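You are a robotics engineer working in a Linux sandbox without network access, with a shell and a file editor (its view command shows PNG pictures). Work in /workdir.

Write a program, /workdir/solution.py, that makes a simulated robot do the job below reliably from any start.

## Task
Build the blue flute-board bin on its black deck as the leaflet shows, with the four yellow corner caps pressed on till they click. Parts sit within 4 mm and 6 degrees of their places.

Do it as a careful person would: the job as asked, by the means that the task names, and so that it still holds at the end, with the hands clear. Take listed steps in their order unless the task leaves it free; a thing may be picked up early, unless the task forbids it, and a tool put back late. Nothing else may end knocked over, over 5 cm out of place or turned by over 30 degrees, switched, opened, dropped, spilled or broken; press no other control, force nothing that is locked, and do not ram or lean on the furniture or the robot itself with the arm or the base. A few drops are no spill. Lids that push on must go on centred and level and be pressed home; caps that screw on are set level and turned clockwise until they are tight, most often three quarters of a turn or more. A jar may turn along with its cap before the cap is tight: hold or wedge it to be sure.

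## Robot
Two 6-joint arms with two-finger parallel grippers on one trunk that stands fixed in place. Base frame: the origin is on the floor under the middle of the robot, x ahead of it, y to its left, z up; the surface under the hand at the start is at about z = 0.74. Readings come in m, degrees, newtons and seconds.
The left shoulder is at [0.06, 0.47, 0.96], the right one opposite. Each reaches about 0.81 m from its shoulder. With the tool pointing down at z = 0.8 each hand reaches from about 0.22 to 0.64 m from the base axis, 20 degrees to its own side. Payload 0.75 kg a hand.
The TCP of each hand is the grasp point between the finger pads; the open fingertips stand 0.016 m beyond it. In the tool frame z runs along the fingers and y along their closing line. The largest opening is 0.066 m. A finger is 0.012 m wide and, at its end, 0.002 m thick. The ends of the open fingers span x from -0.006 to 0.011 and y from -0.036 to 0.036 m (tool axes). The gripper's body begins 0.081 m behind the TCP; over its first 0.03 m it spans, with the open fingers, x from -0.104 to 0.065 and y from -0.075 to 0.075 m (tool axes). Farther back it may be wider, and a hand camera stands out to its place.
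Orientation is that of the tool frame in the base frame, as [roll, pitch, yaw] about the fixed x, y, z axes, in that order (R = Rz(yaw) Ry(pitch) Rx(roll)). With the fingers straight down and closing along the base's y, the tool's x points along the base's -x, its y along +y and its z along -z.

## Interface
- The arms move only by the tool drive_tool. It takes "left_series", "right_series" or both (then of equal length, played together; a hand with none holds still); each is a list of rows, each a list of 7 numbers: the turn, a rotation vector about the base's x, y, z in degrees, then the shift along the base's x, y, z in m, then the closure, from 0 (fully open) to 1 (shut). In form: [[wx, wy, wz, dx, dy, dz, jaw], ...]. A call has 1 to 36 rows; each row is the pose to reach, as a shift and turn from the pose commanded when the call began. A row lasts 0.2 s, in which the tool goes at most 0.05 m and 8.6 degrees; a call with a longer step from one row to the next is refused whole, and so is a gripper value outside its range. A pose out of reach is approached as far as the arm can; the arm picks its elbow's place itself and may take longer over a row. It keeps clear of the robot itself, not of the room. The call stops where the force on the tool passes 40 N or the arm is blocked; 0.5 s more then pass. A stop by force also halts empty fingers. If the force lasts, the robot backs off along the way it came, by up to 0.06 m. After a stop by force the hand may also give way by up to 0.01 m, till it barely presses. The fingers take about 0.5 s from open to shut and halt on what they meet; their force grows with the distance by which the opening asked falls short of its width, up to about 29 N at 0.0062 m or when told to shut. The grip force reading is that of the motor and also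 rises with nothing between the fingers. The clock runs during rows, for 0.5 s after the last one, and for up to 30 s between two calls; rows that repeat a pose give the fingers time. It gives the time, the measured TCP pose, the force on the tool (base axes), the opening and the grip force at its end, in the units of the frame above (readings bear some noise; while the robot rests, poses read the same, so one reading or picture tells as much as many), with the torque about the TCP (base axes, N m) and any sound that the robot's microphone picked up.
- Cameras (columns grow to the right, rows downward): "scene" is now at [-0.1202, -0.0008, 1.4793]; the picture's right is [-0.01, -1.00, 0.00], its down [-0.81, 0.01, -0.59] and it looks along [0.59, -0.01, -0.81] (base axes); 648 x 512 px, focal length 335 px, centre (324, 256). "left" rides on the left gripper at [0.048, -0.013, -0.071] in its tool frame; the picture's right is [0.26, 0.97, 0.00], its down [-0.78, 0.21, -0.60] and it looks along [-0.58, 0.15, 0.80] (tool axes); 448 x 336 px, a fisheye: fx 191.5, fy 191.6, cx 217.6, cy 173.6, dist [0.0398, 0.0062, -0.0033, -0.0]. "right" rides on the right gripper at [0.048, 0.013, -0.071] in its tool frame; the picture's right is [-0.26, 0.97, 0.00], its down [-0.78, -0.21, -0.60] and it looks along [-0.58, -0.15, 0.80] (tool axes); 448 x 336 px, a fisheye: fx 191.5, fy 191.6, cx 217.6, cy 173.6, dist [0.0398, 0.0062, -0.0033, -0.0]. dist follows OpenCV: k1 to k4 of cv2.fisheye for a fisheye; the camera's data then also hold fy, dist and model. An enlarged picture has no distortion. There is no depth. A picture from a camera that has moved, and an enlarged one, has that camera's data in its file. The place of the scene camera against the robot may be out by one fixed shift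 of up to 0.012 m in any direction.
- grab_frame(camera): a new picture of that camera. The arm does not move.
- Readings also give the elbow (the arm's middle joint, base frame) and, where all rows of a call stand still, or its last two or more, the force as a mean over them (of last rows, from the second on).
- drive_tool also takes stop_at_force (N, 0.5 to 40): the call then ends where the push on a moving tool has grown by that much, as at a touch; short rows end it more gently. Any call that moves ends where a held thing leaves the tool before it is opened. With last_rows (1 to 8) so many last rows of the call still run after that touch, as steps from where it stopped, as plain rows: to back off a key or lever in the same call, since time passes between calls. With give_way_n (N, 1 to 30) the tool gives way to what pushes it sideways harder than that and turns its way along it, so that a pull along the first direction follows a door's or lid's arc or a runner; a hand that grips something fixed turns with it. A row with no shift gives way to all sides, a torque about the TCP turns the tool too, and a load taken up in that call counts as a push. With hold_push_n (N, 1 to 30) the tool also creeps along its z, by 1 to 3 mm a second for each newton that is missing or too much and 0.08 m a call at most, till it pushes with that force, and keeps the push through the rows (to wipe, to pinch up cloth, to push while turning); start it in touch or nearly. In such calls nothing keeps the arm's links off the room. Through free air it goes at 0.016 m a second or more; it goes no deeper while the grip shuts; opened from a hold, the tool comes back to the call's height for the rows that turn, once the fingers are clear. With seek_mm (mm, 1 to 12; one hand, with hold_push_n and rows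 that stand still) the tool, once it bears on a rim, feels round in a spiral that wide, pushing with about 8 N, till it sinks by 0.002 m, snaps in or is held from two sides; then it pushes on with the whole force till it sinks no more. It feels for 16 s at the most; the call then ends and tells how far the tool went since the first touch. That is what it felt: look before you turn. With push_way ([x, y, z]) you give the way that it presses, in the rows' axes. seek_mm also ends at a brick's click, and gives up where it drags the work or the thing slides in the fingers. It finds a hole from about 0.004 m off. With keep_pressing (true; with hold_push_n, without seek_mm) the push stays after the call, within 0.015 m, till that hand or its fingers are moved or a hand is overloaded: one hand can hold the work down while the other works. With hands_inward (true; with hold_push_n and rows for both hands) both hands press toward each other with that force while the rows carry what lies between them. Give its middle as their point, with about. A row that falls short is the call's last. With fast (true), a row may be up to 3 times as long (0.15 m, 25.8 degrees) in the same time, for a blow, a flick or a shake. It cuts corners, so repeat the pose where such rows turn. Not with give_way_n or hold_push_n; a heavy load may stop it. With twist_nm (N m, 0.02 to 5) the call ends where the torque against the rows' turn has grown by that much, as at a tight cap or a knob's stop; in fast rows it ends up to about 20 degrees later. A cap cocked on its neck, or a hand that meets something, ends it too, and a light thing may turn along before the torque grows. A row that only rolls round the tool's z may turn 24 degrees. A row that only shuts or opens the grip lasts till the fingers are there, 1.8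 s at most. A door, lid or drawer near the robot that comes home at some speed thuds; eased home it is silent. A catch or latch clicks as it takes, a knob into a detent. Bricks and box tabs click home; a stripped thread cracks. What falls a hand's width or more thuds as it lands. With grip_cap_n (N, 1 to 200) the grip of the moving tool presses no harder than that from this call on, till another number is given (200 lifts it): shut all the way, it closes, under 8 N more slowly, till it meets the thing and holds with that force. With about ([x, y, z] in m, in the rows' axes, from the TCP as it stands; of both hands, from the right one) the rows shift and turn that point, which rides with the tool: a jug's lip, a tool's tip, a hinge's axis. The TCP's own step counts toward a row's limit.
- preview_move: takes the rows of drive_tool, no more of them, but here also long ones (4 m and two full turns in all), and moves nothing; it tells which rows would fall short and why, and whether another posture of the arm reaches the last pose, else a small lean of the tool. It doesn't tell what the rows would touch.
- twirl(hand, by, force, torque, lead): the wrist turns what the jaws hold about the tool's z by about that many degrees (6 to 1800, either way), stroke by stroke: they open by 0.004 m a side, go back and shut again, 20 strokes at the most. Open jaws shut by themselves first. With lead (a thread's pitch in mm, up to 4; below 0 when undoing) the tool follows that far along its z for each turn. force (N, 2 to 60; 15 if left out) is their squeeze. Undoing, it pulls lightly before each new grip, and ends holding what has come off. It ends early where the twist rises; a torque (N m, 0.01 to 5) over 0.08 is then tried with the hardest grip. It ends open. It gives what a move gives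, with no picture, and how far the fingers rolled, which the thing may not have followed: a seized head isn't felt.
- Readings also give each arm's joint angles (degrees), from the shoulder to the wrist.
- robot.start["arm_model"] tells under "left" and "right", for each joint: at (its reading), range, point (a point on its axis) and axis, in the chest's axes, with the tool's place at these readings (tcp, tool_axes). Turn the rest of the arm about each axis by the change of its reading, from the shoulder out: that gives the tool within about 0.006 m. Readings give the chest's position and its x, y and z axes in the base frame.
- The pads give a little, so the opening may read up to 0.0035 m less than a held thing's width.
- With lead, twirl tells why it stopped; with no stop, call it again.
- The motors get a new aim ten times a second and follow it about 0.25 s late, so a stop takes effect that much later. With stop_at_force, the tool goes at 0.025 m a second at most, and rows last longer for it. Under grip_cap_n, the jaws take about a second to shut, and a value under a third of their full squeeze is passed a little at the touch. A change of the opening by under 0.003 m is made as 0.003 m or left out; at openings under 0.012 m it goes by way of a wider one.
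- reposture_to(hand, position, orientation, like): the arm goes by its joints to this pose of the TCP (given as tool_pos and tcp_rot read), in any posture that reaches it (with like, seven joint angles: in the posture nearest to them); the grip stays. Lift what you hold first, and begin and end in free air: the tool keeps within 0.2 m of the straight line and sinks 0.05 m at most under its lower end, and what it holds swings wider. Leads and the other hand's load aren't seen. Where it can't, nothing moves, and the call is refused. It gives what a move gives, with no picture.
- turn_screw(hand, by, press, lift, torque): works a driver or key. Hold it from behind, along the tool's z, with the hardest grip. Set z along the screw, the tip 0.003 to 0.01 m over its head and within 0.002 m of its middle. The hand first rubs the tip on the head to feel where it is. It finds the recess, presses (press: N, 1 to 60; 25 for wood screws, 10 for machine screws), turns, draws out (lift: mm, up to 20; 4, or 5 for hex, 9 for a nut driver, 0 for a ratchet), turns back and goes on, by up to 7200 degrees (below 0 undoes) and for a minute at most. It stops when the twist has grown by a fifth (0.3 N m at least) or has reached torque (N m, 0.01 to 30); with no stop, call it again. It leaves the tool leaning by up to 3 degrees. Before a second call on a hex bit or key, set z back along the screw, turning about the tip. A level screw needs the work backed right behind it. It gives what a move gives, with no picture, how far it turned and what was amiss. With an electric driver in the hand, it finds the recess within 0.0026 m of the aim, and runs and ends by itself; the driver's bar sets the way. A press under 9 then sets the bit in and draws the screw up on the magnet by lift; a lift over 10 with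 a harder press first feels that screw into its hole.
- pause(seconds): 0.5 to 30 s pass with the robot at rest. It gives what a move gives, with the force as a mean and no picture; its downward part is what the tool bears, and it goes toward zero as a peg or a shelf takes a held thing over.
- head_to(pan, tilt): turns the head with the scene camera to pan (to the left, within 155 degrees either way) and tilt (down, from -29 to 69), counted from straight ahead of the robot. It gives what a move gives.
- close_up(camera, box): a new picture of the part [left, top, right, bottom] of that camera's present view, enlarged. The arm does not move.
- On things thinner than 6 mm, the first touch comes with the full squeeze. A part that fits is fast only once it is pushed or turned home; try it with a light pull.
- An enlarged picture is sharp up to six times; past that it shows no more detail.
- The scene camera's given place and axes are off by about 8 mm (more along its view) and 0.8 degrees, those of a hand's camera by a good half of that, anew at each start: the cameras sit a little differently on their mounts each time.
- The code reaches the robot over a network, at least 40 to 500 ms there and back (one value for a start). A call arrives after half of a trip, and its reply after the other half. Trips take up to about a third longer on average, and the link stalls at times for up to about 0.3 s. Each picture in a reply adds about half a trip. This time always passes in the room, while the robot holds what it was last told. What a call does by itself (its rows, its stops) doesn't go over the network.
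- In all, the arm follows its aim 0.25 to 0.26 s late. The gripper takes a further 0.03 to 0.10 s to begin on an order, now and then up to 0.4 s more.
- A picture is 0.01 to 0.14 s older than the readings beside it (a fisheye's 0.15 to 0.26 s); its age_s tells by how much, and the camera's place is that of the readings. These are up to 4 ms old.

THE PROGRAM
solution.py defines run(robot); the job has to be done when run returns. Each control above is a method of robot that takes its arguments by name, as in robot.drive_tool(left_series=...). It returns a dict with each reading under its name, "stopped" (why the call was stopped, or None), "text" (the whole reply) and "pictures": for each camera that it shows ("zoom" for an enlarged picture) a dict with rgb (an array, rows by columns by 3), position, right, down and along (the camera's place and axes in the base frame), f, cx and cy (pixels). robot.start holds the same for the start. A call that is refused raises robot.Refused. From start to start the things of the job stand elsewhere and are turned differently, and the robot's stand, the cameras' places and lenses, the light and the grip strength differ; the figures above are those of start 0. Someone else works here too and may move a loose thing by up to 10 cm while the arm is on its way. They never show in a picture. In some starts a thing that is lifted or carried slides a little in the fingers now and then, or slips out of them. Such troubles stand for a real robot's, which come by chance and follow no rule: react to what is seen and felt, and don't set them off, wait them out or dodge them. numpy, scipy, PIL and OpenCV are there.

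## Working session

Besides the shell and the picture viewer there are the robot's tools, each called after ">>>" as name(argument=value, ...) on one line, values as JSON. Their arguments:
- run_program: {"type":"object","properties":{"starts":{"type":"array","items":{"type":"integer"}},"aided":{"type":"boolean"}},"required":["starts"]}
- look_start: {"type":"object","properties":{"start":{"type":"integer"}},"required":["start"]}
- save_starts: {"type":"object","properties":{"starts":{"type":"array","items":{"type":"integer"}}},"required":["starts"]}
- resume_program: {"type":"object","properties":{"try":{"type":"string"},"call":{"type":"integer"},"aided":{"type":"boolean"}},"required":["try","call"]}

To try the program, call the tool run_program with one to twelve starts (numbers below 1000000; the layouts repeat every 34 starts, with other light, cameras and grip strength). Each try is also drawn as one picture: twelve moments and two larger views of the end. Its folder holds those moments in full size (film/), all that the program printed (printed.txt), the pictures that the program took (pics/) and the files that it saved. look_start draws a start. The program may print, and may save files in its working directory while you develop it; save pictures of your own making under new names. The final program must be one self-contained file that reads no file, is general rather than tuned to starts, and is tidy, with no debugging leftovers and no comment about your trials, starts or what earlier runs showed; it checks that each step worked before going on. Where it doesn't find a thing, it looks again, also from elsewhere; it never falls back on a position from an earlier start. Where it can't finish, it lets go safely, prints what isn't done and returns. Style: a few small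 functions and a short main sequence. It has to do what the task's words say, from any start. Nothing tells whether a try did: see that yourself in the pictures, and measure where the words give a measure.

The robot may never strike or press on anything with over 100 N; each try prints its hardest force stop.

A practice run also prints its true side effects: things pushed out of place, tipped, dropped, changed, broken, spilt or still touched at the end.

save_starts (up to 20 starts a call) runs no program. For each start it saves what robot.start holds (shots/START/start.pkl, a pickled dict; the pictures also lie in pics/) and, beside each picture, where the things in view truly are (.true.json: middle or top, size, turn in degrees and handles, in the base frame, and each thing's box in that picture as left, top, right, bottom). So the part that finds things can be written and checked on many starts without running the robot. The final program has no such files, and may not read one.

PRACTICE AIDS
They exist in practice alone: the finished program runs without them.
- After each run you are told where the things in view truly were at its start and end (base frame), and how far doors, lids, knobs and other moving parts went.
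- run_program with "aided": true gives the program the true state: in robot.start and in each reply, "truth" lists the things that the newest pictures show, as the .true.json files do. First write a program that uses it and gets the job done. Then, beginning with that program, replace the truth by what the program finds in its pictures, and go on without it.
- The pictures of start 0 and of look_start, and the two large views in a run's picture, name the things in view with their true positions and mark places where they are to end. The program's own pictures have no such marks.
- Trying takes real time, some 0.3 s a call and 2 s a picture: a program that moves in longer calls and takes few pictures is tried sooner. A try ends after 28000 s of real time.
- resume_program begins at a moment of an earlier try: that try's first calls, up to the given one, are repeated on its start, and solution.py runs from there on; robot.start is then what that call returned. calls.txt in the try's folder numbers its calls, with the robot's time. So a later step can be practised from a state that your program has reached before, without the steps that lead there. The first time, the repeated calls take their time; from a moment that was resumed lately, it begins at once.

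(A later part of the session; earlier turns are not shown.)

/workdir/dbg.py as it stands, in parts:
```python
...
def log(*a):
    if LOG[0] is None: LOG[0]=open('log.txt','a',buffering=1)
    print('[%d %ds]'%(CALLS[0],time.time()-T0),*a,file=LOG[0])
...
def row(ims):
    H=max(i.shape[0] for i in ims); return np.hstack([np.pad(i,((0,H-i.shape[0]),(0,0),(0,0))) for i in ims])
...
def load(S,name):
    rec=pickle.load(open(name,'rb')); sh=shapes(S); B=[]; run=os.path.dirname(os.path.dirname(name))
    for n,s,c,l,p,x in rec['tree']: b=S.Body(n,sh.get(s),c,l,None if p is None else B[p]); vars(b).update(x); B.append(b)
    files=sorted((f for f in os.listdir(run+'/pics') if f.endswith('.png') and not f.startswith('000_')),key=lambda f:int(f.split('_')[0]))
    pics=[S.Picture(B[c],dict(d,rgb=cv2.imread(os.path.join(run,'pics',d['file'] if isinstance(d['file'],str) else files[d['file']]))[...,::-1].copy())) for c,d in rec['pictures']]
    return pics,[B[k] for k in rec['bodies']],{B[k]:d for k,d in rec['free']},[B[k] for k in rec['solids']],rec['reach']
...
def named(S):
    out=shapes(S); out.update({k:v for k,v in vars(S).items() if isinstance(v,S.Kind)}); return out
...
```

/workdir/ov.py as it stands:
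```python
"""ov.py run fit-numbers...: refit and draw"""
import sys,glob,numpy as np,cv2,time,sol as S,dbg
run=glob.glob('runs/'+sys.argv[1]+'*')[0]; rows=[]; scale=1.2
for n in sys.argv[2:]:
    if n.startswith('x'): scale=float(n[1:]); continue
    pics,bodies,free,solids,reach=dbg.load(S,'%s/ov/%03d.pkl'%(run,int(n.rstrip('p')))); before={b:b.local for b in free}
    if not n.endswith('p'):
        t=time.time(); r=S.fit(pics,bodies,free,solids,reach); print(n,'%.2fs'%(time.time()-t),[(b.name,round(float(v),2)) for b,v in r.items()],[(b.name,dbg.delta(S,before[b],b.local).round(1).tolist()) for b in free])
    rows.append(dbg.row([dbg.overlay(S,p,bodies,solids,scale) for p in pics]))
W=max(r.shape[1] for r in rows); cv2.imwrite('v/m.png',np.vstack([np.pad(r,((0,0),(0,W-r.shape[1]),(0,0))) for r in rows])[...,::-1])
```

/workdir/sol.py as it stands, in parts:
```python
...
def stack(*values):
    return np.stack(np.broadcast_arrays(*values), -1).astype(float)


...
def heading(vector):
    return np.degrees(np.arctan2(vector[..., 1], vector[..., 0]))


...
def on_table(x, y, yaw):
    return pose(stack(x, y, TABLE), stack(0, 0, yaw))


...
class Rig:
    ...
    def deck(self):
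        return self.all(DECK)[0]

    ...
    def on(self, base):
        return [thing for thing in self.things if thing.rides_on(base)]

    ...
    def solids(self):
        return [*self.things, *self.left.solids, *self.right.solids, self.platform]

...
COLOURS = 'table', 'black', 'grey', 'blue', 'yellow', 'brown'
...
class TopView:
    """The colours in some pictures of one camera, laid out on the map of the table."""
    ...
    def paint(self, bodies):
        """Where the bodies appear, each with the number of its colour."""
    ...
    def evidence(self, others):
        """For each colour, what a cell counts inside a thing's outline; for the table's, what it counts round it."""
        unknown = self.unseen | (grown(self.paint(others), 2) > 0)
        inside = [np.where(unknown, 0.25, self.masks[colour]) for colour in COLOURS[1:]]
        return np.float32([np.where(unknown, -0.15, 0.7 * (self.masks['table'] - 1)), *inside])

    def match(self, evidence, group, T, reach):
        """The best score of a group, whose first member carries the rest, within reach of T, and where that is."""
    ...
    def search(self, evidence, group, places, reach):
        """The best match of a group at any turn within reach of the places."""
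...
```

```bash
cd /workdir; grep -v "fit#" runs/017_start2/log.txt | cut -c1-260 | tail -70
```

```text
[267 288s]   offset [-0.2, 1.0, 24.0, 0.1, -0.1, -0.7] grip [0.2, -0.2, -0.3, 0.6, -0.5, 1.4] F [0.5, 0.2, 3.1]
[272 295s]   offset [0.3, 0.4, 26.5, -0.1, -0.2, -0.1] grip [0.2, -0.2, -0.3, 0.6, -0.6, 1.4] F [3.0, 5.5, 4.6]
[276 300s]   offset [0.1, 0.1, 14.0, -0.2, -0.9, 0.1] grip [0.1, -0.1, -0.3, 0.5, 0.4, 1.1] F [6.4, 11.6, 6.9]
[279 307s]   press 10 sank 6.3
[282 309s]   offset [0.4, 0.3, -0.0, 0.1, -1.0, -0.9] grip [-0.1, -0.1, -0.2, 0.7, 0.5, 1.2] F [-2.5, -5.8, -2.9]
[289 317s] SURVEY
[292 321s]   DIFFERS ['channel(621,-188,-91) e[-414.0, 24.0, 0.0] a1 tilt0', 'channel(241,-347,97) e[-34.0, -4.0, 0.0] a-7 tilt0']
[292 321s] TAKE left long wall (492,308,-58) lean 10 head -58 tilt 0 cost 0.0
[315 341s] INSERT long wall (0,-70,180) joints [-51.0, 51.0, 60.0, 13.0, 60.0, -39.0]
[321 348s]   offset [-5.8, 5.1, 122.8, -0.5, 0.5, -2.7] grip [-0.8, 0.0, -0.7, -0.5, 0.0, -0.0] F [-7.8, 8.4, -1.5]
[326 353s]   offset [-1.7, 0.6, 93.7, 0.3, -0.1, 0.4] grip [0.5, 0.1, -0.5, -0.5, -0.1, -0.1] F [1.3, -0.9, 3.6]
[331 358s]   offset [-0.2, -0.7, 93.6, -0.3, 0.5, -0.1] grip [0.1, 0.0, -0.8, -0.5, -0.1, -0.0] F [2.7, -3.3, 5.1]
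[335 363s]   offset [-0.4, 0.5, 78.9, 0.3, 0.3, 0.4] grip [0.3, 0.1, -0.3, -0.5, -0.1, -0.0] F [0.7, -1.0, 3.4]
[338 374s]   press 10 sank 3.9
[341 376s]   offset [-1.8, -0.1, 0.2, -0.0, 0.2, 0.4] grip [0.2, 0.0, -0.7, -0.3, 0.0, 0.2] F [8.3, -10.0, 0.8]
[348 382s] SURVEY
[351 387s]   DIFFERS ['channel(621,-188,-91) e[-414.0, 24.0, 0.0] a1 tilt0', 'channel(241,-347,97) e[-34.0, -4.0, 0.0] a-7 tilt0']
[351 387s] TAKE left long wall (534,334,-57) lean 30 head -58 tilt 0 cost 2.3
[375 404s] INSERT long wall (0,70,180) joints [-67.0, 61.0, 48.0, 35.0, 56.0, -66.0]
[382 411s]   offset [-7.9, 18.2, 113.5, 0.7, 1.5, -2.3] grip [0.1, 0.4, -0.3, -0.1, -0.1, 0.1] F [-0.2, 1.1, -6.6]
[387 416s]   offset [-0.0, -0.7, 96.2, -0.3, -0.4, -0.0] grip [0.1, 0.5, -0.1, -0.1, -0.1, 0.1] F [10.3, -24.8, 1.7]
[391 420s]   offset [-0.1, -0.0, 82.4, -0.3, -0.1, 0.1] grip [0.1, 0.5, -0.0, -0.1, -0.1, 0.1] F [-1.1, 2.0, 3.3]
[394 430s]   press 10 sank 6.3
[397 432s]   offset [-2.2, 0.3, -0.3, 0.0, 0.6, 0.6] grip [0.0, 0.6, -0.3, 0.6, 0.5, 0.2] F [5.3, -13.4, 1.8]
[404 438s] SURVEY
[407 441s]   DIFFERS ['channel(621,-188,-91) e[-414.0, 24.0, 0.0] a1 tilt0', 'channel(241,-347,97) e[-34.0, -4.0, 0.0] a-7 tilt0']
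[407 441s] TAKE left short wall (449,280,-58) lean 10 head -58 tilt 0 cost 0.0
[430 458s] INSERT short wall (100,0,90) joints [-59.0, 47.0, 68.0, -2.0, 59.0, 50.0]
[436 465s]   offset [-6.0, -2.8, 127.3, -0.8, -0.9, -2.5] grip [-0.1, -0.3, 0.3, -0.2, 0.4, -0.1] F [-8.0, 15.0, -4.4]
[441 470s]   offset [-0.5, 0.3, 93.8, -0.0, -0.2, 0.4] grip [0.2, -0.4, -0.2, -0.0, 0.1, -0.1] F [1.6, -2.3, 5.0]
[445 475s]   offset [-0.9, 0.5, 78.8, 0.1, 0.3, 0.2] grip [0.2, -0.4, -0.2, 0.0, 0.1, -0.1] F [-0.1, 1.1, 4.5]
[448 489s]   press 10 sank 3.0
[451 492s]   offset [-0.1, -0.0, -0.2, -0.5, 0.0, 0.5] grip [-0.7, -0.3, -0.1, 0.5, -0.6, -0.1] F [0.9, -1.5, -1.1]
[458 500s] SURVEY
[461 503s]   DIFFERS ['channel(621,-188,-91) e[-414.0, 23.0, 0.0] a1 tilt0', 'channel(241,-347,97) e[-33.0, -5.0, 0.0] a-7 tilt0']
[461 505s] DRAG right long wall (414,-70,-12) lean 10 head -12 tilt 0 cost 0.0 (429,-1,168) -> (390,32,-153) 6
[481 535s]   press 5 sank 0.4
[485 539s] SURVEY
[488 543s]   DIFFERS ['channel(621,-188,-91) e[-414.0, 23.0, 0.0] a1 tilt0', 'channel(241,-347,97) e[-34.0, -5.0, 0.0] a-7 tilt0']
[488 543s] TAKE left short wall (409,254,-58) lean 10 head -57 tilt 0 cost 0.0
[511 561s] INSERT short wall (-100,0,90) joints [-44.0, 56.0, 51.0, 1.0, 63.0, 27.0]
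[517 566s]   offset [-2.6, 1.9, 124.5, -0.9, -0.7, -3.7] grip [0.3, -0.1, -1.0, -0.2, 0.2, -0.1] F [-15.7, 15.5, -6.3]
[522 571s]   offset [-0.4, -1.1, 91.3, -0.1, 0.1, 0.5] grip [0.3, -0.2, -1.2, -0.1, 0.3, -0.1] F [2.8, -2.6, 4.4]
[527 576s]   offset [-1.2, -0.3, 93.6, -0.3, 0.4, 0.1] grip [-0.3, -0.2, -1.2, -0.1, 0.3, -0.1] F [-5.1, 4.3, 2.0]
[532 581s]   offset [0.4, 0.2, 93.6, -0.1, -0.2, 0.4] grip [-0.1, -0.1, -1.0, -0.1, 0.3, -0.1] F [-3.5, 3.2, 1.2]
[536 585s]   offset [0.9, 0.0, 80.0, -0.0, -0.2, 0.3] grip [-0.5, -0.1, -1.1, -0.1, 0.4, -0.1] F [3.6, -3.4, 5.4]
[539 597s]   press 10 sank 3.7
[542 599s]   offset [-0.7, 0.0, 0.9, 0.0, -0.0, 0.4] grip [0.3, -0.2, -1.4, -0.1, -0.5, 0.0] F [-4.2, 2.4, -0.8]
[549 606s] SURVEY
[552 609s]   DIFFERS ['channel(621,-188,-91) e[-414.0, 24.0, 0.0] a1 tilt0', 'channel(241,-347,97) e[-34.0, -5.0, 0.0] a-7 tilt0']
[552 609s] TAKE left short wall (366,227,-58) lean 10 head -58 tilt 0 cost 0.2
[575 626s] INSERT short wall (0,0,90) joints [-54.0, 51.0, 65.0, 3.0, 54.0, 16.0]
[582 632s]   offset [-7.2, -0.2, 123.4, -1.3, -0.1, -2.8] grip [0.4, -0.5, -0.4, -0.2, 0.2, -0.0] F [2.3, -2.4, 5.6]
[587 638s]   offset [0.6, 0.5, 92.1, -0.2, 0.1, 0.4] grip [0.4, -0.5, -0.3, -0.1, 0.2, -0.1] F [1.8, -0.5, 5.0]
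[592 643s]   offset [0.7, 0.3, 92.5, -0.2, -0.1, -0.0] grip [0.4, -0.5, -0.3, -0.0, 0.2, -0.1] F [1.8, -3.1, 4.4]
[596 647s]   offset [-0.2, -0.0, 79.3, -0.3, -0.0, 0.7] grip [0.5, -0.4, -0.2, 0.0, 0.2, -0.1] F [2.9, -3.0, 3.7]
[599 656s]   press 10 sank 0.8
[602 658s] TROUBLE the deck is not where it was
[605 667s] SURVEY
[608 670s]   DIFFERS ['deck(388,32,-156) e[12.0, -29.0, -0.0] a-31 tilt0', 'post(268,54,-66) e[40.0, 30.0, 0.0] a-31 tilt0', 'post(450,136,-156) e[57.0, -75.0, 0.0] a-31 tilt0', 'post(326,-73,24) e[-34.0, 18.0, 0.0] a-31 tilt0', 'post(508,9,114) e[-1.0, 52.0, 
[608 670s] INSERT short wall (0,0,-90) joints [-56.0, 66.0, 35.0, 4.0, 77.0, 46.0]
[614 679s] TROUBLE the deck is not where it was
[618 685s] SURVEY
[621 688s]   DIFFERS ['deck(388,32,-156) e[10.0, -29.0, 0.0] a-29 tilt0', 'post(268,54,-66) e[36.0, 26.0, 0.0] a-29 tilt0', 'post(450,136,-156) e[53.0, -72.0, 0.0] a-29 tilt0', 'post(326,-73,24) e[-33.0, 14.0, 0.0] a-29 tilt0', 'post(508,9,114) e[-5.0, 55.0, 0
[621 688s] INSERT short wall (0,0,-90) joints [-57.0, 65.0, 37.0, 4.0, 78.0, 42.0]
[627 697s] TROUBLE the deck is not where it was
[631 703s] SURVEY
[634 707s]   DIFFERS ['deck(388,32,-156) e[10.0, -32.0, 0.0] a-28 tilt0', 'post(268,54,-66) e[36.0, 23.0, 0.0] a-28 tilt0', 'post(450,136,-156) e[53.0, -73.0, 0.0] a-28 tilt0', 'post(326,-73,24) e[-32.0, 10.0, 0.0] a-28 tilt0', 'post(508,9,114) e[-5.0, 54.0, 0
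[634 707s] INSERT short wall (0,0,-90) joints [-57.0, 68.0, 35.0, 2.0, 77.0, 42.0]
[640 715s] TROUBLE the deck is not where it was
```

View /workdir/start0/pics/000_scene.png

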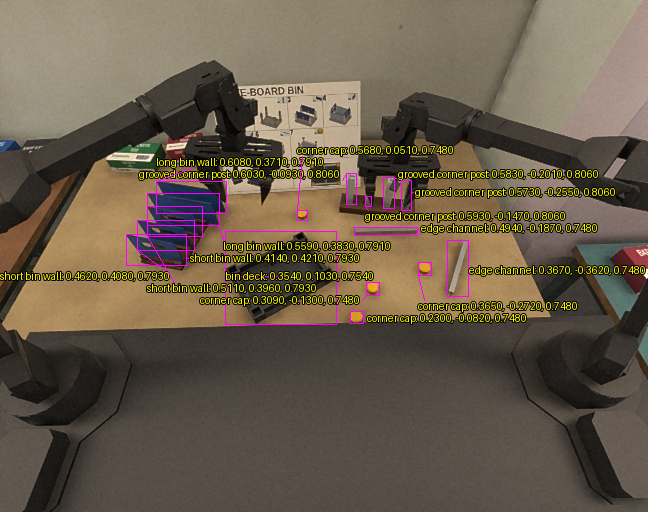

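```bash
cd /workdir; awk -F'[][ ]' '$2>=575 && $2<=612' runs/017_start2/log.txt | cut -c1-260
```

```text
[575 626s] fit#147 0.1s wa=0.95 | hand[-1.2 -3.1 -1.8 0.7 -0.2 0.5]
[575 626s] INSERT short wall (0,0,90) joints [-54.0, 51.0, 65.0, 3.0, 54.0, 16.0]
[579 630s] fit#148 0.2s ra=0.12 wa=0.53 wa=0.70 wa=0.60 wa=0.15 de=0.61 st=0.00 po=0.71 po=0.70 po=0.76 po=0.60 ca=0.00 ca=0.00 ca=0.19 ca=0.51 ch=0.00 ch=0.00 | hand[4.3 1.9 -1.9 1.3 -0.8 2.7]
[579 630s] fit#149 0.2s ra=0.12 wa=0.52 wa=0.70 wa=0.60 wa=0.15 de=0.62 st=0.00 po=0.73 po=0.70 po=0.76 po=0.60 ca=0.00 ca=0.00 ca=0.19 ca=0.51 ch=0.02 ch=0.00 | 
[582 632s] fit#150 0.5s wa=0.80 wa=0.78 wa=0.89 wa=0.77 wa=0.73 de=0.65 po=0.82 po=0.90 po=0.90 po=0.64 | hand[0.2 0.7 1.1 0.2 0.0 -0.1]
[582 632s]   offset [-7.2, -0.2, 123.4, -1.3, -0.1, -2.8] grip [0.4, -0.5, -0.4, -0.2, 0.2, -0.0] F [2.3, -2.4, 5.6]
[587 638s] fit#151 0.3s wa=0.82 wa=0.76 wa=0.88 wa=0.88 wa=0.73 de=0.66 po=0.79 po=0.92 po=0.90 po=0.71 | hand[-0.1 0.7 0.1 -0.1 0.1 -0.5]
[587 638s]   offset [0.6, 0.5, 92.1, -0.2, 0.1, 0.4] grip [0.4, -0.5, -0.3, -0.1, 0.2, -0.1] F [1.8, -0.5, 5.0]
[592 643s] fit#152 0.3s wa=0.85 wa=0.79 wa=0.88 wa=0.89 wa=0.72 de=0.65 po=0.84 po=0.93 po=0.91 po=0.73 | 
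[592 643s]   offset [0.7, 0.3, 92.5, -0.2, -0.1, -0.0] grip [0.4, -0.5, -0.3, -0.0, 0.2, -0.1] F [1.8, -3.1, 4.4]
[596 647s] fit#153 0.3s wa=0.78 wa=0.78 wa=0.88 wa=0.87 wa=0.76 de=0.66 po=0.82 po=0.93 po=0.88 po=0.85 | 
[596 647s]   offset [-0.2, -0.0, 79.3, -0.3, -0.0, 0.7] grip [0.5, -0.4, -0.2, 0.0, 0.2, -0.1] F [2.9, -3.0, 3.7]
[599 656s]   press 10 sank 0.8
[602 658s] fit#154 0.4s wa=0.90 wa=0.78 wa=0.88 wa=0.05 wa=0.05 de=0.28 po=0.11 po=0.19 po=0.11 po=0.14 | hand[2.2 2.0 0.1 -0.5 -0.3 -0.7] grip[1.3 0.0 -0.4 -0.3 -6.9 -0.0] deck[-1.7 -4.0 -0.0 -0.0 -0.0 -0.5]
[602 658s] TROUBLE the deck is not where it was
[605 667s] SURVEY
[608 670s] fit#155 0.6s ra=0.93 wa=0.12 wa=0.09 wa=0.04 wa=0.12 de=0.13 st=0.69 po=0.09 po=0.07 po=0.13 po=0.00 ca=0.72 ca=0.79 ca=0.74 ca=0.53 ch=0.30 ch=0.27 | deck[-1.5 -2.2 -0.0 -0.0 -0.0 0.2]
[608 670s]   DIFFERS ['deck(388,32,-156) e[12.0, -29.0, -0.0] a-31 tilt0', 'post(268,54,-66) e[40.0, 30.0, 0.0] a-31 tilt0', 'post(450,136,-156) e[57.0, -75.0, 0.0] a-31 tilt0', 'post(326,-73,24) e[-34.0, 18.0, 0.0] a-31 tilt0', 'post(508,9,114) e[-1.0, 52.0, 
[608 670s] INSERT short wall (0,0,-90) joints [-56.0, 66.0, 35.0, 4.0, 77.0, 46.0]
[611 676s] fit#156 0.2s ra=0.00 wa=0.19 wa=0.06 wa=0.16 wa=0.17 de=0.14 st=0.00 po=0.02 po=0.13 po=0.16 po=0.00 ca=0.07 ca=0.00 ca=0.00 ca=0.05 ch=0.43 ch=0.00 | hand[1.6 9.9 2.2 -3.3 -1.6 1.3]
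[611 676s] fit#157 0.1s ra=0.00 wa=0.20 wa=0.08 wa=0.03 wa=0.11 de=0.14 st=0.00 po=0.00 po=0.11 po=0.19 po=0.05 ca=0.00 ca=0.00 ca=0.00 ca=0.06 ch=0.45 ch=0.00 | hand[-2.2 8.6 -1.9 0.5 -1.1 -0.2]
```

```bash
cd /workdir; python ov.py 017_start2 153 154 x1.0
```

```text
153 0.32s [('short wall', 0.78), ('short wall', 0.78), ('short wall', 0.88), ('long wall', 0.87), ('long wall', 0.76), ('deck', 0.66), ('post', 0.82), ('post', 0.93), ('post', 0.88), ('post', 0.85)] [('left hand', [0.1, 0.2, -0.1, -0.1, 0.0, -0.3]), ('grip', [0.0, 0.1, 0.2, 0.0, -0.0, -0.0]), ('deck', [-0.0, -0.0, 0.0, 0.0, -0.0, -0.0])]
154 0.45s [('short wall', 0.9), ('short wall', 0.78), ('short wall', 0.88), ('long wall', 0.05), ('long wall', 0.05), ('deck', 0.28), ('post', 0.11), ('post', 0.19), ('post', 0.11), ('post', 0.14)] [('left hand', [2.2, 2.0, 0.1, -0.5, -0.3, -0.7]), ('grip', [1.3, 0.0, -0.4, -0.3, -6.9, -0.0]), ('deck', [-1.7, -4.0, -0.0, -0.0, -0.0, -0.5])]
```

View /workdir/v/m.png

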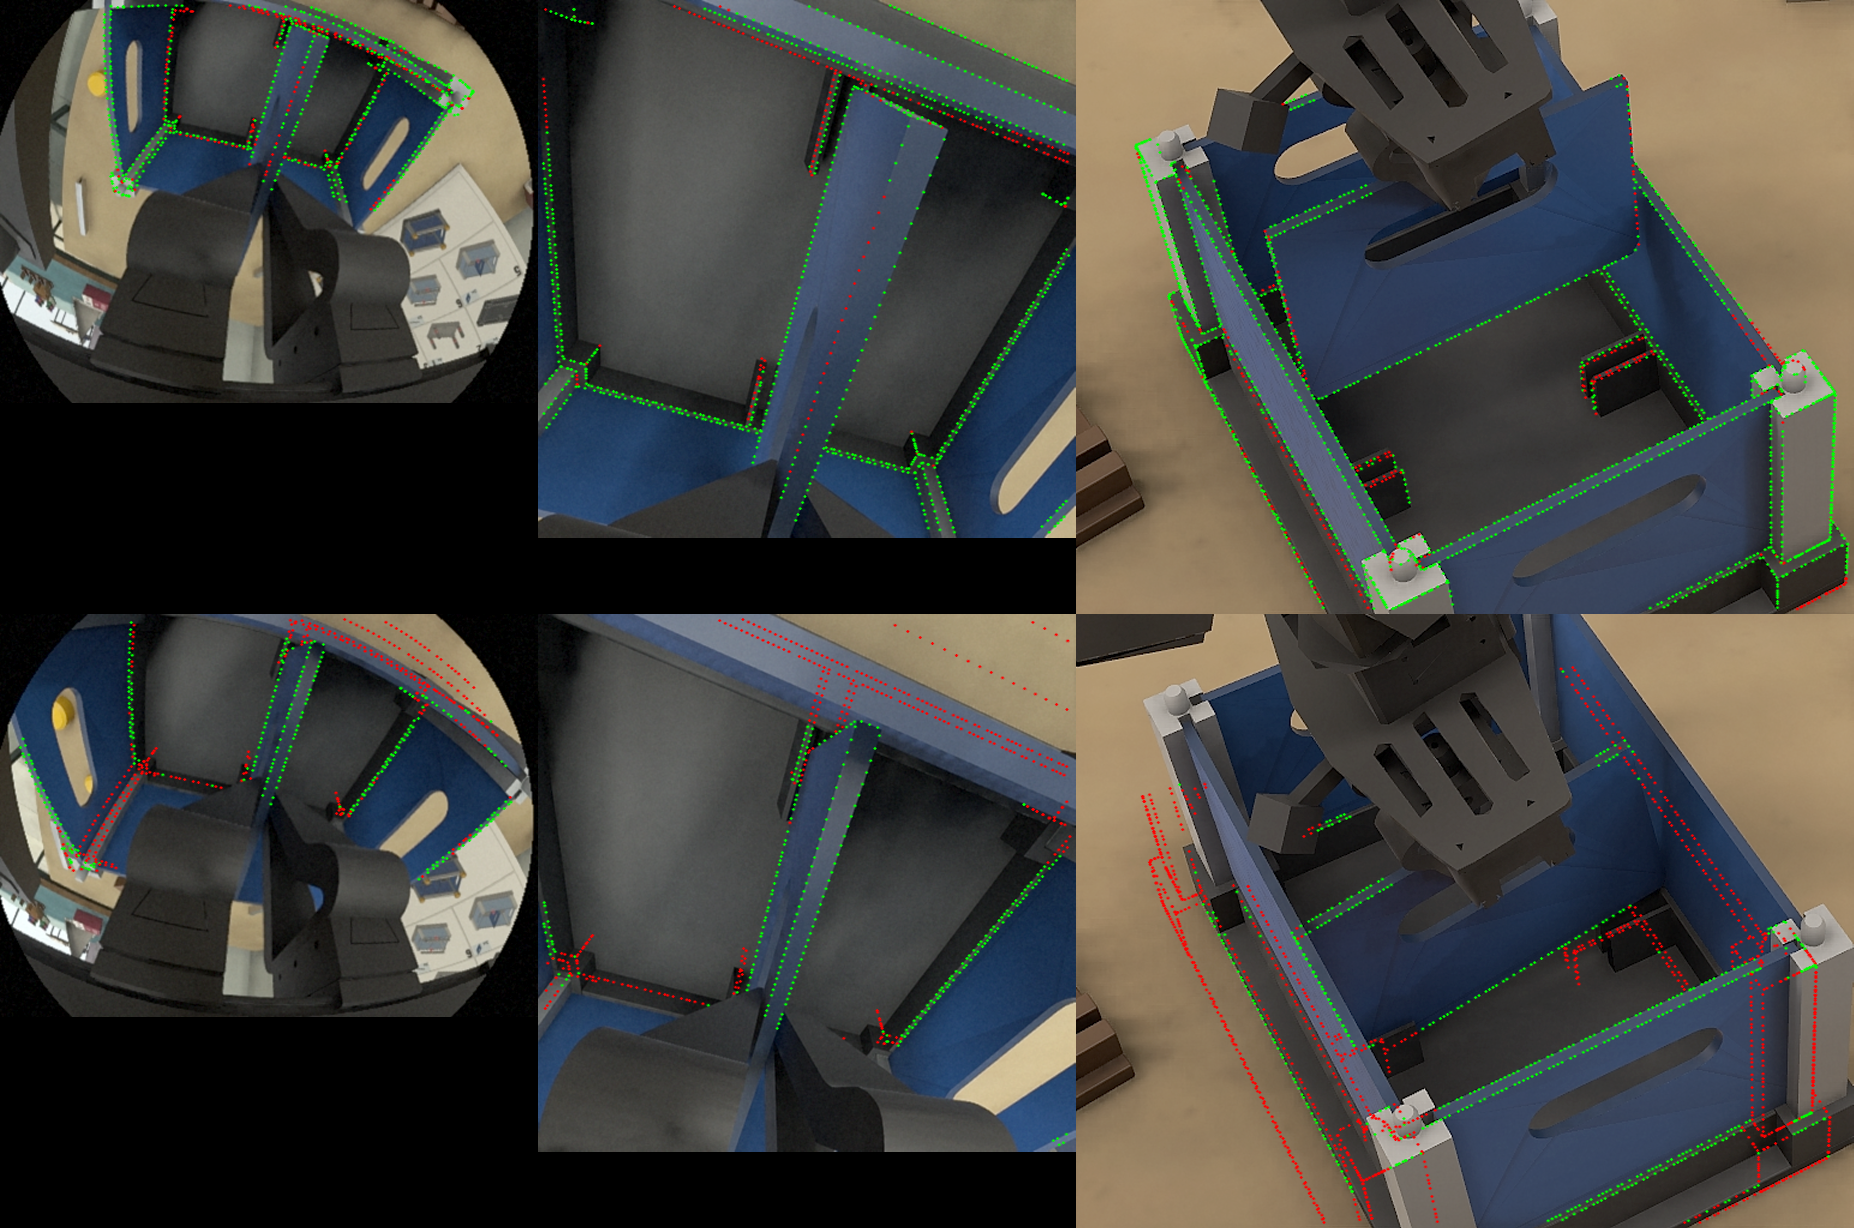

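```bash
cd /workdir; ls runs/017_start2/pics | head -20; python - <<'E'
import dbg,sol as S,numpy as np,cv2
ims=[]
for run in ('017_start1','017_start2'):
    import re
    n=[int(re.search(r'fit#(\d+)',l).group(1)) for l in open(f'runs/{run}/log.txt') if 'fit#' in l and 'ra=' in l][0]
    pics,*_=dbg.load(S,f'runs/{run}/ov/{n:03d}.pkl')
    ims.append(np.hstack([p.rgb for p in pics[::-1]]))
cv2.imwrite('v/m.png',np.vstack(ims)[...,::-1]); print(ims[0].shape)
E
```

```text
000_left.json
000_left.png
000_right.json
000_right.png
000_scene.json
000_scene.png
003_left.json
003_left.png
006_right.json
006_right.png
010_zoom.json
010_zoom.png
011_zoom.json
011_zoom.png
012_zoom.json
012_zoom.png
013_zoom.json
013_zoom.png
018_right.json
018_right.png
(512, 1944, 3)
```

View /workdir/v/m.png

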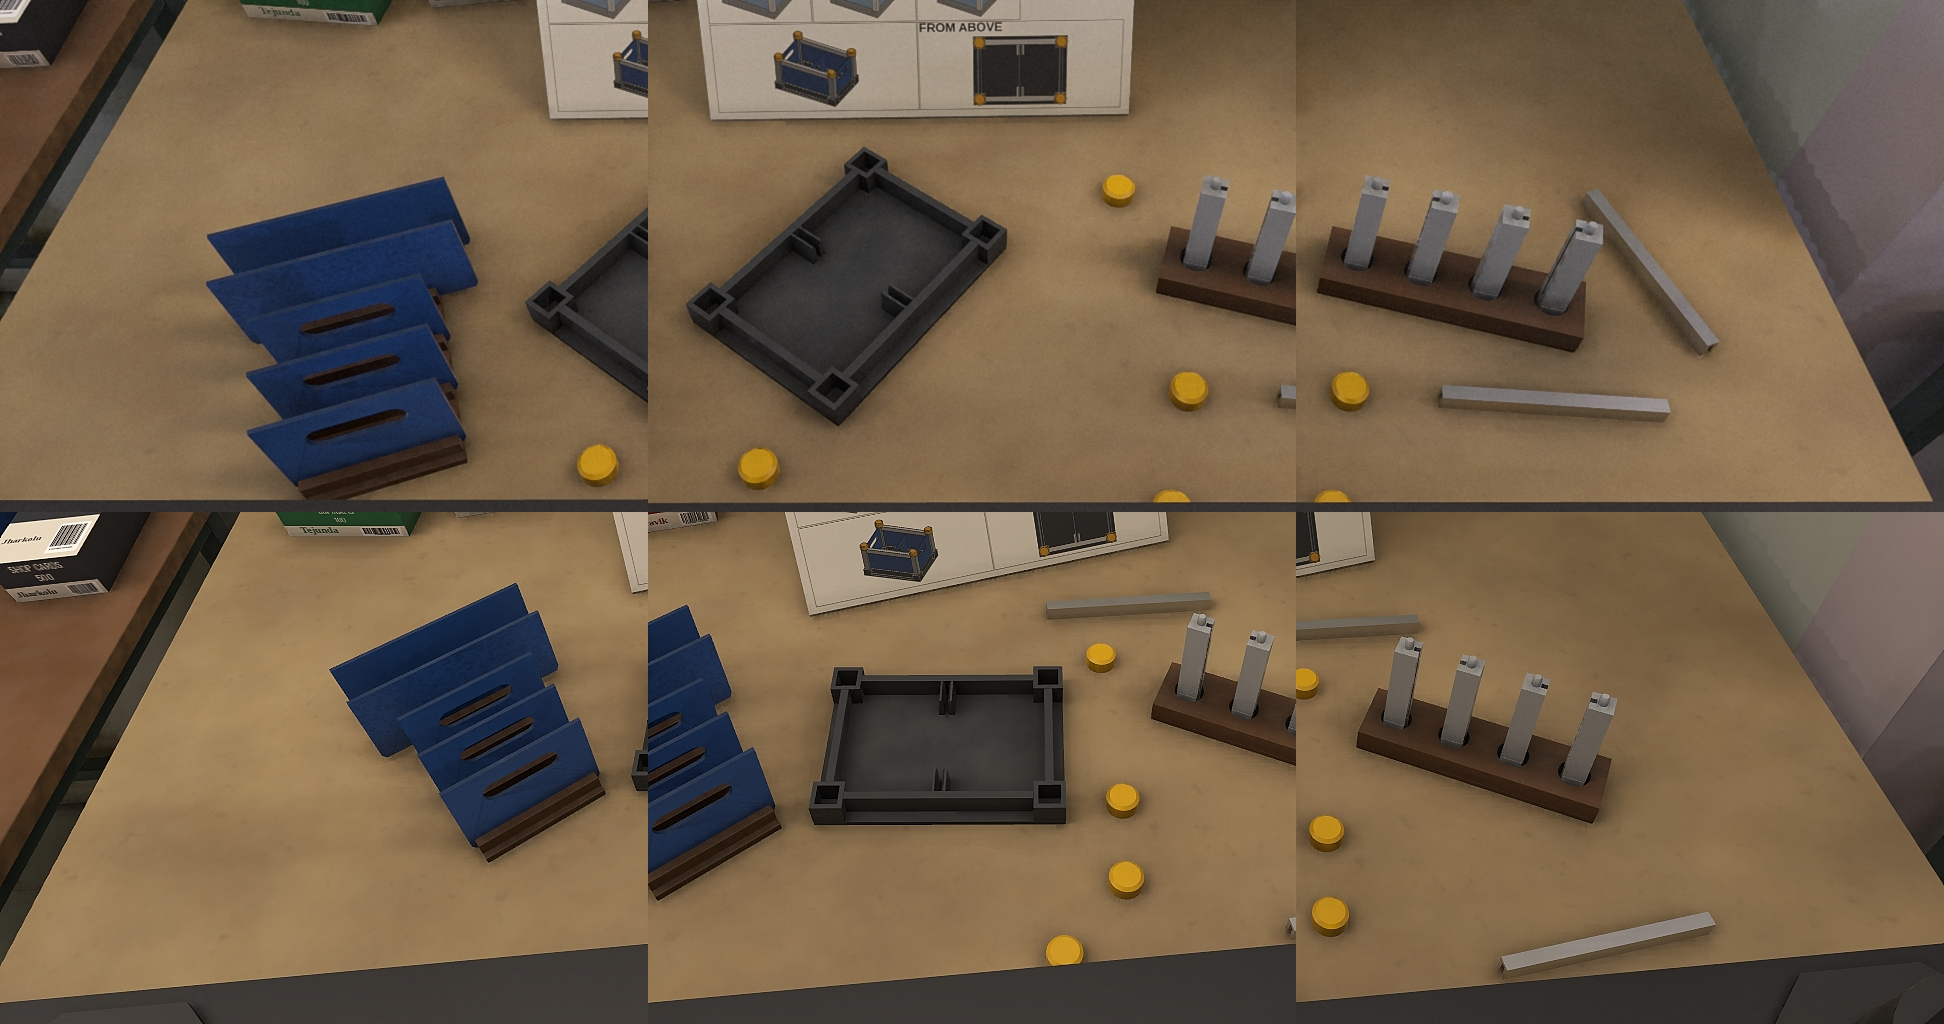

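```bash
cd /workdir; cat > t4.py <<'E'
import dbg,sol as S,numpy as np,cv2,re
ims=[]
for run in ('017_start1','017_start2'):
    n=[int(re.search(r'fit#(\d+)',l).group(1)) for l in open(f'runs/{run}/log.txt') if 'fit#' in l and 'ra=' in l][0]
    pics,*_=dbg.load(S,f'runs/{run}/ov/{n:03d}.pkl')
    r=[]
    for p in pics[1::-1]:
        rgb=p.rgb*p.camera.gains
        red, green, blue = cv2.split(cv2.GaussianBlur(rgb.astype(np.float32), (0, 0), 1) + 6)
        w=np.log(red/blue)
        r.append(cv2.applyColorMap(np.uint8(np.clip(w/0.8,0,1)*255),cv2.COLORMAP_JET))
    ims.append(np.hstack(r))
cv2.imwrite('v/m.png',np.vstack(ims))
E
python t4.py
```

```text
(no output)
```

View /workdir/v/m.png

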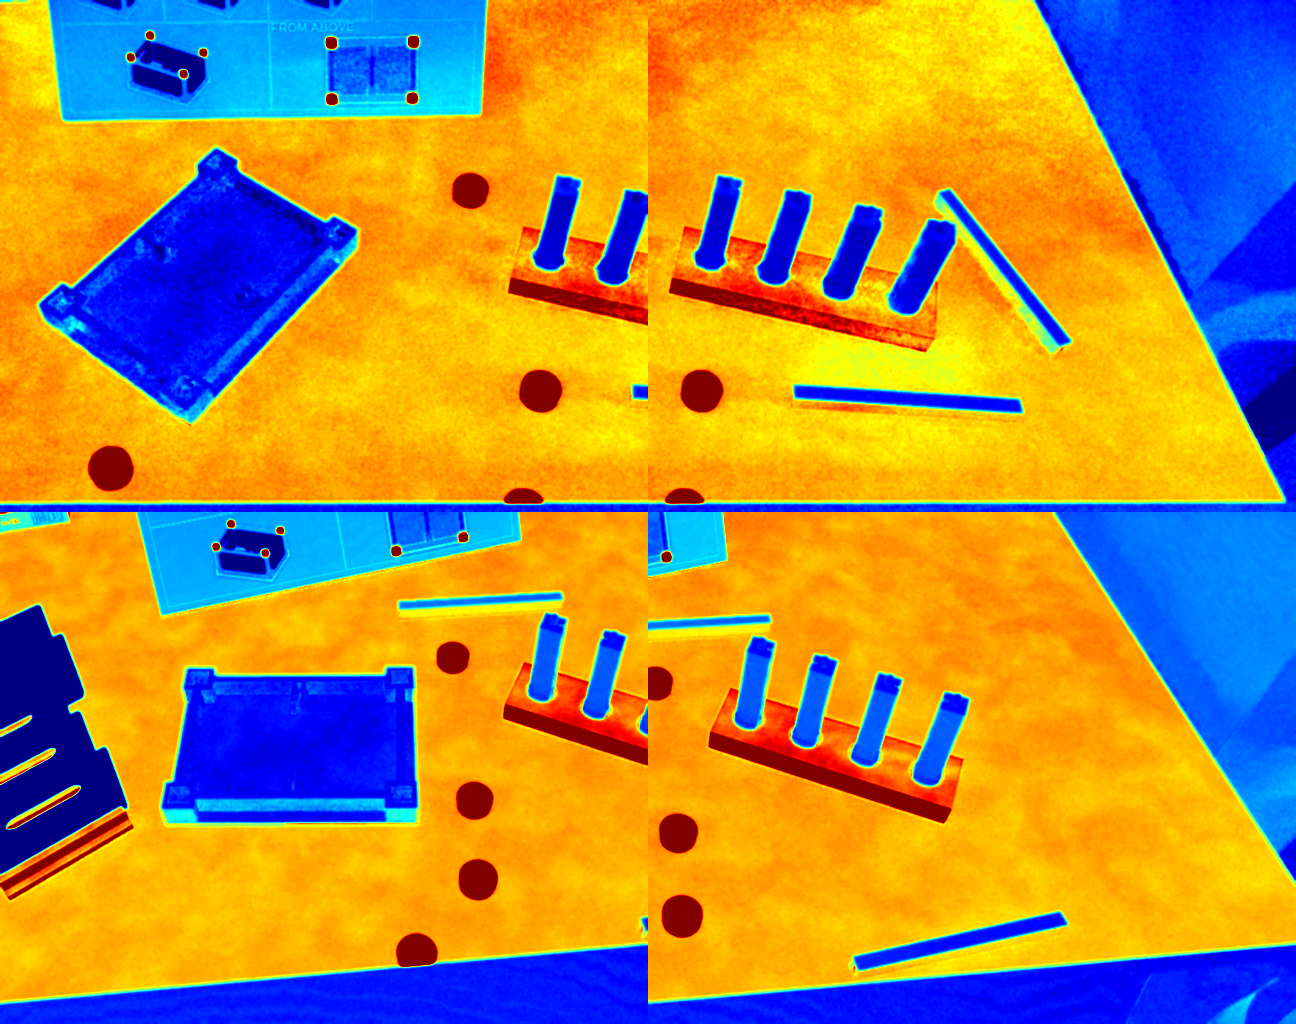

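```bash
cd /workdir; cat > t4.py <<'E'
import dbg,sol as S,numpy as np,cv2,re,pickle,time
from sol import *
def state(run,call):
    names=dbg.named(S); names['robot']=None
    class Un(pickle.Unpickler):
        def persistent_load(s,k): return names[k]
    return Un(open(f'runs/{run}/state_{call}.pkl','rb')).load()
rig=state('017_start2',605)
pics,*_=dbg.load(S,'runs/017_start2/ov/155.pkl')
view=TopView(pics); deck=rig.deck; group=rig.on(deck)
ev=view.evidence([s for s in rig.solids() if s not in group])
print(deck.T[:2,3],heading(deck.T[:3,0]),view.match(ev,group,deck.T,2)[0])
for yaw in range(-200,-130,5):
    s,T=view.match(ev,group,on_table(*deck.T[:2,3],yaw),60); print(yaw,round(s,2),T[:2,3].round())
lab=view.paint(rig.solids()); pal=np.uint8([[200,170,110],[0,0,0],[180,180,180],[0,0,255],[255,255,0],[100,50,0]])
m=np.stack([view.masks[c] for c in COLOURS]); seen=pal[m.argmax(0)]*m.max(0)[...,None]+np.array([255,0,255])*(1-m.max(0))[...,None]
f=lambda a:cv2.resize(np.uint8(a.transpose(1,0,2)[::-1,::-1][80:440,150:570]),None,fx=1.5,fy=1.5)
cv2.imwrite('v/m.png',dbg.row([f(pal[lab]),f(seen),pics[1].rgb])[...,::-1])
E
python t4.py
```

```text
[393.51  38.49] -155.5872250765008 0.3784451819390679
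-200 0.63 [399.  29.]
-195 0.63 [399.  29.]
-190 0.63 [399.  29.]
-185 0.63 [399.  29.]
-180 0.63 [399.  29.]
-175 0.63 [399.  29.]
-170 0.63 [399.  29.]
-165 0.63 [399.  29.]
-160 0.63 [399.  29.]
-155 0.63 [399.  29.]
-150 0.63 [399.  29.]
-145 0.63 [399.  29.]
-140 0.63 [399.  29.]
-135 0.63 [399.  29.]
```

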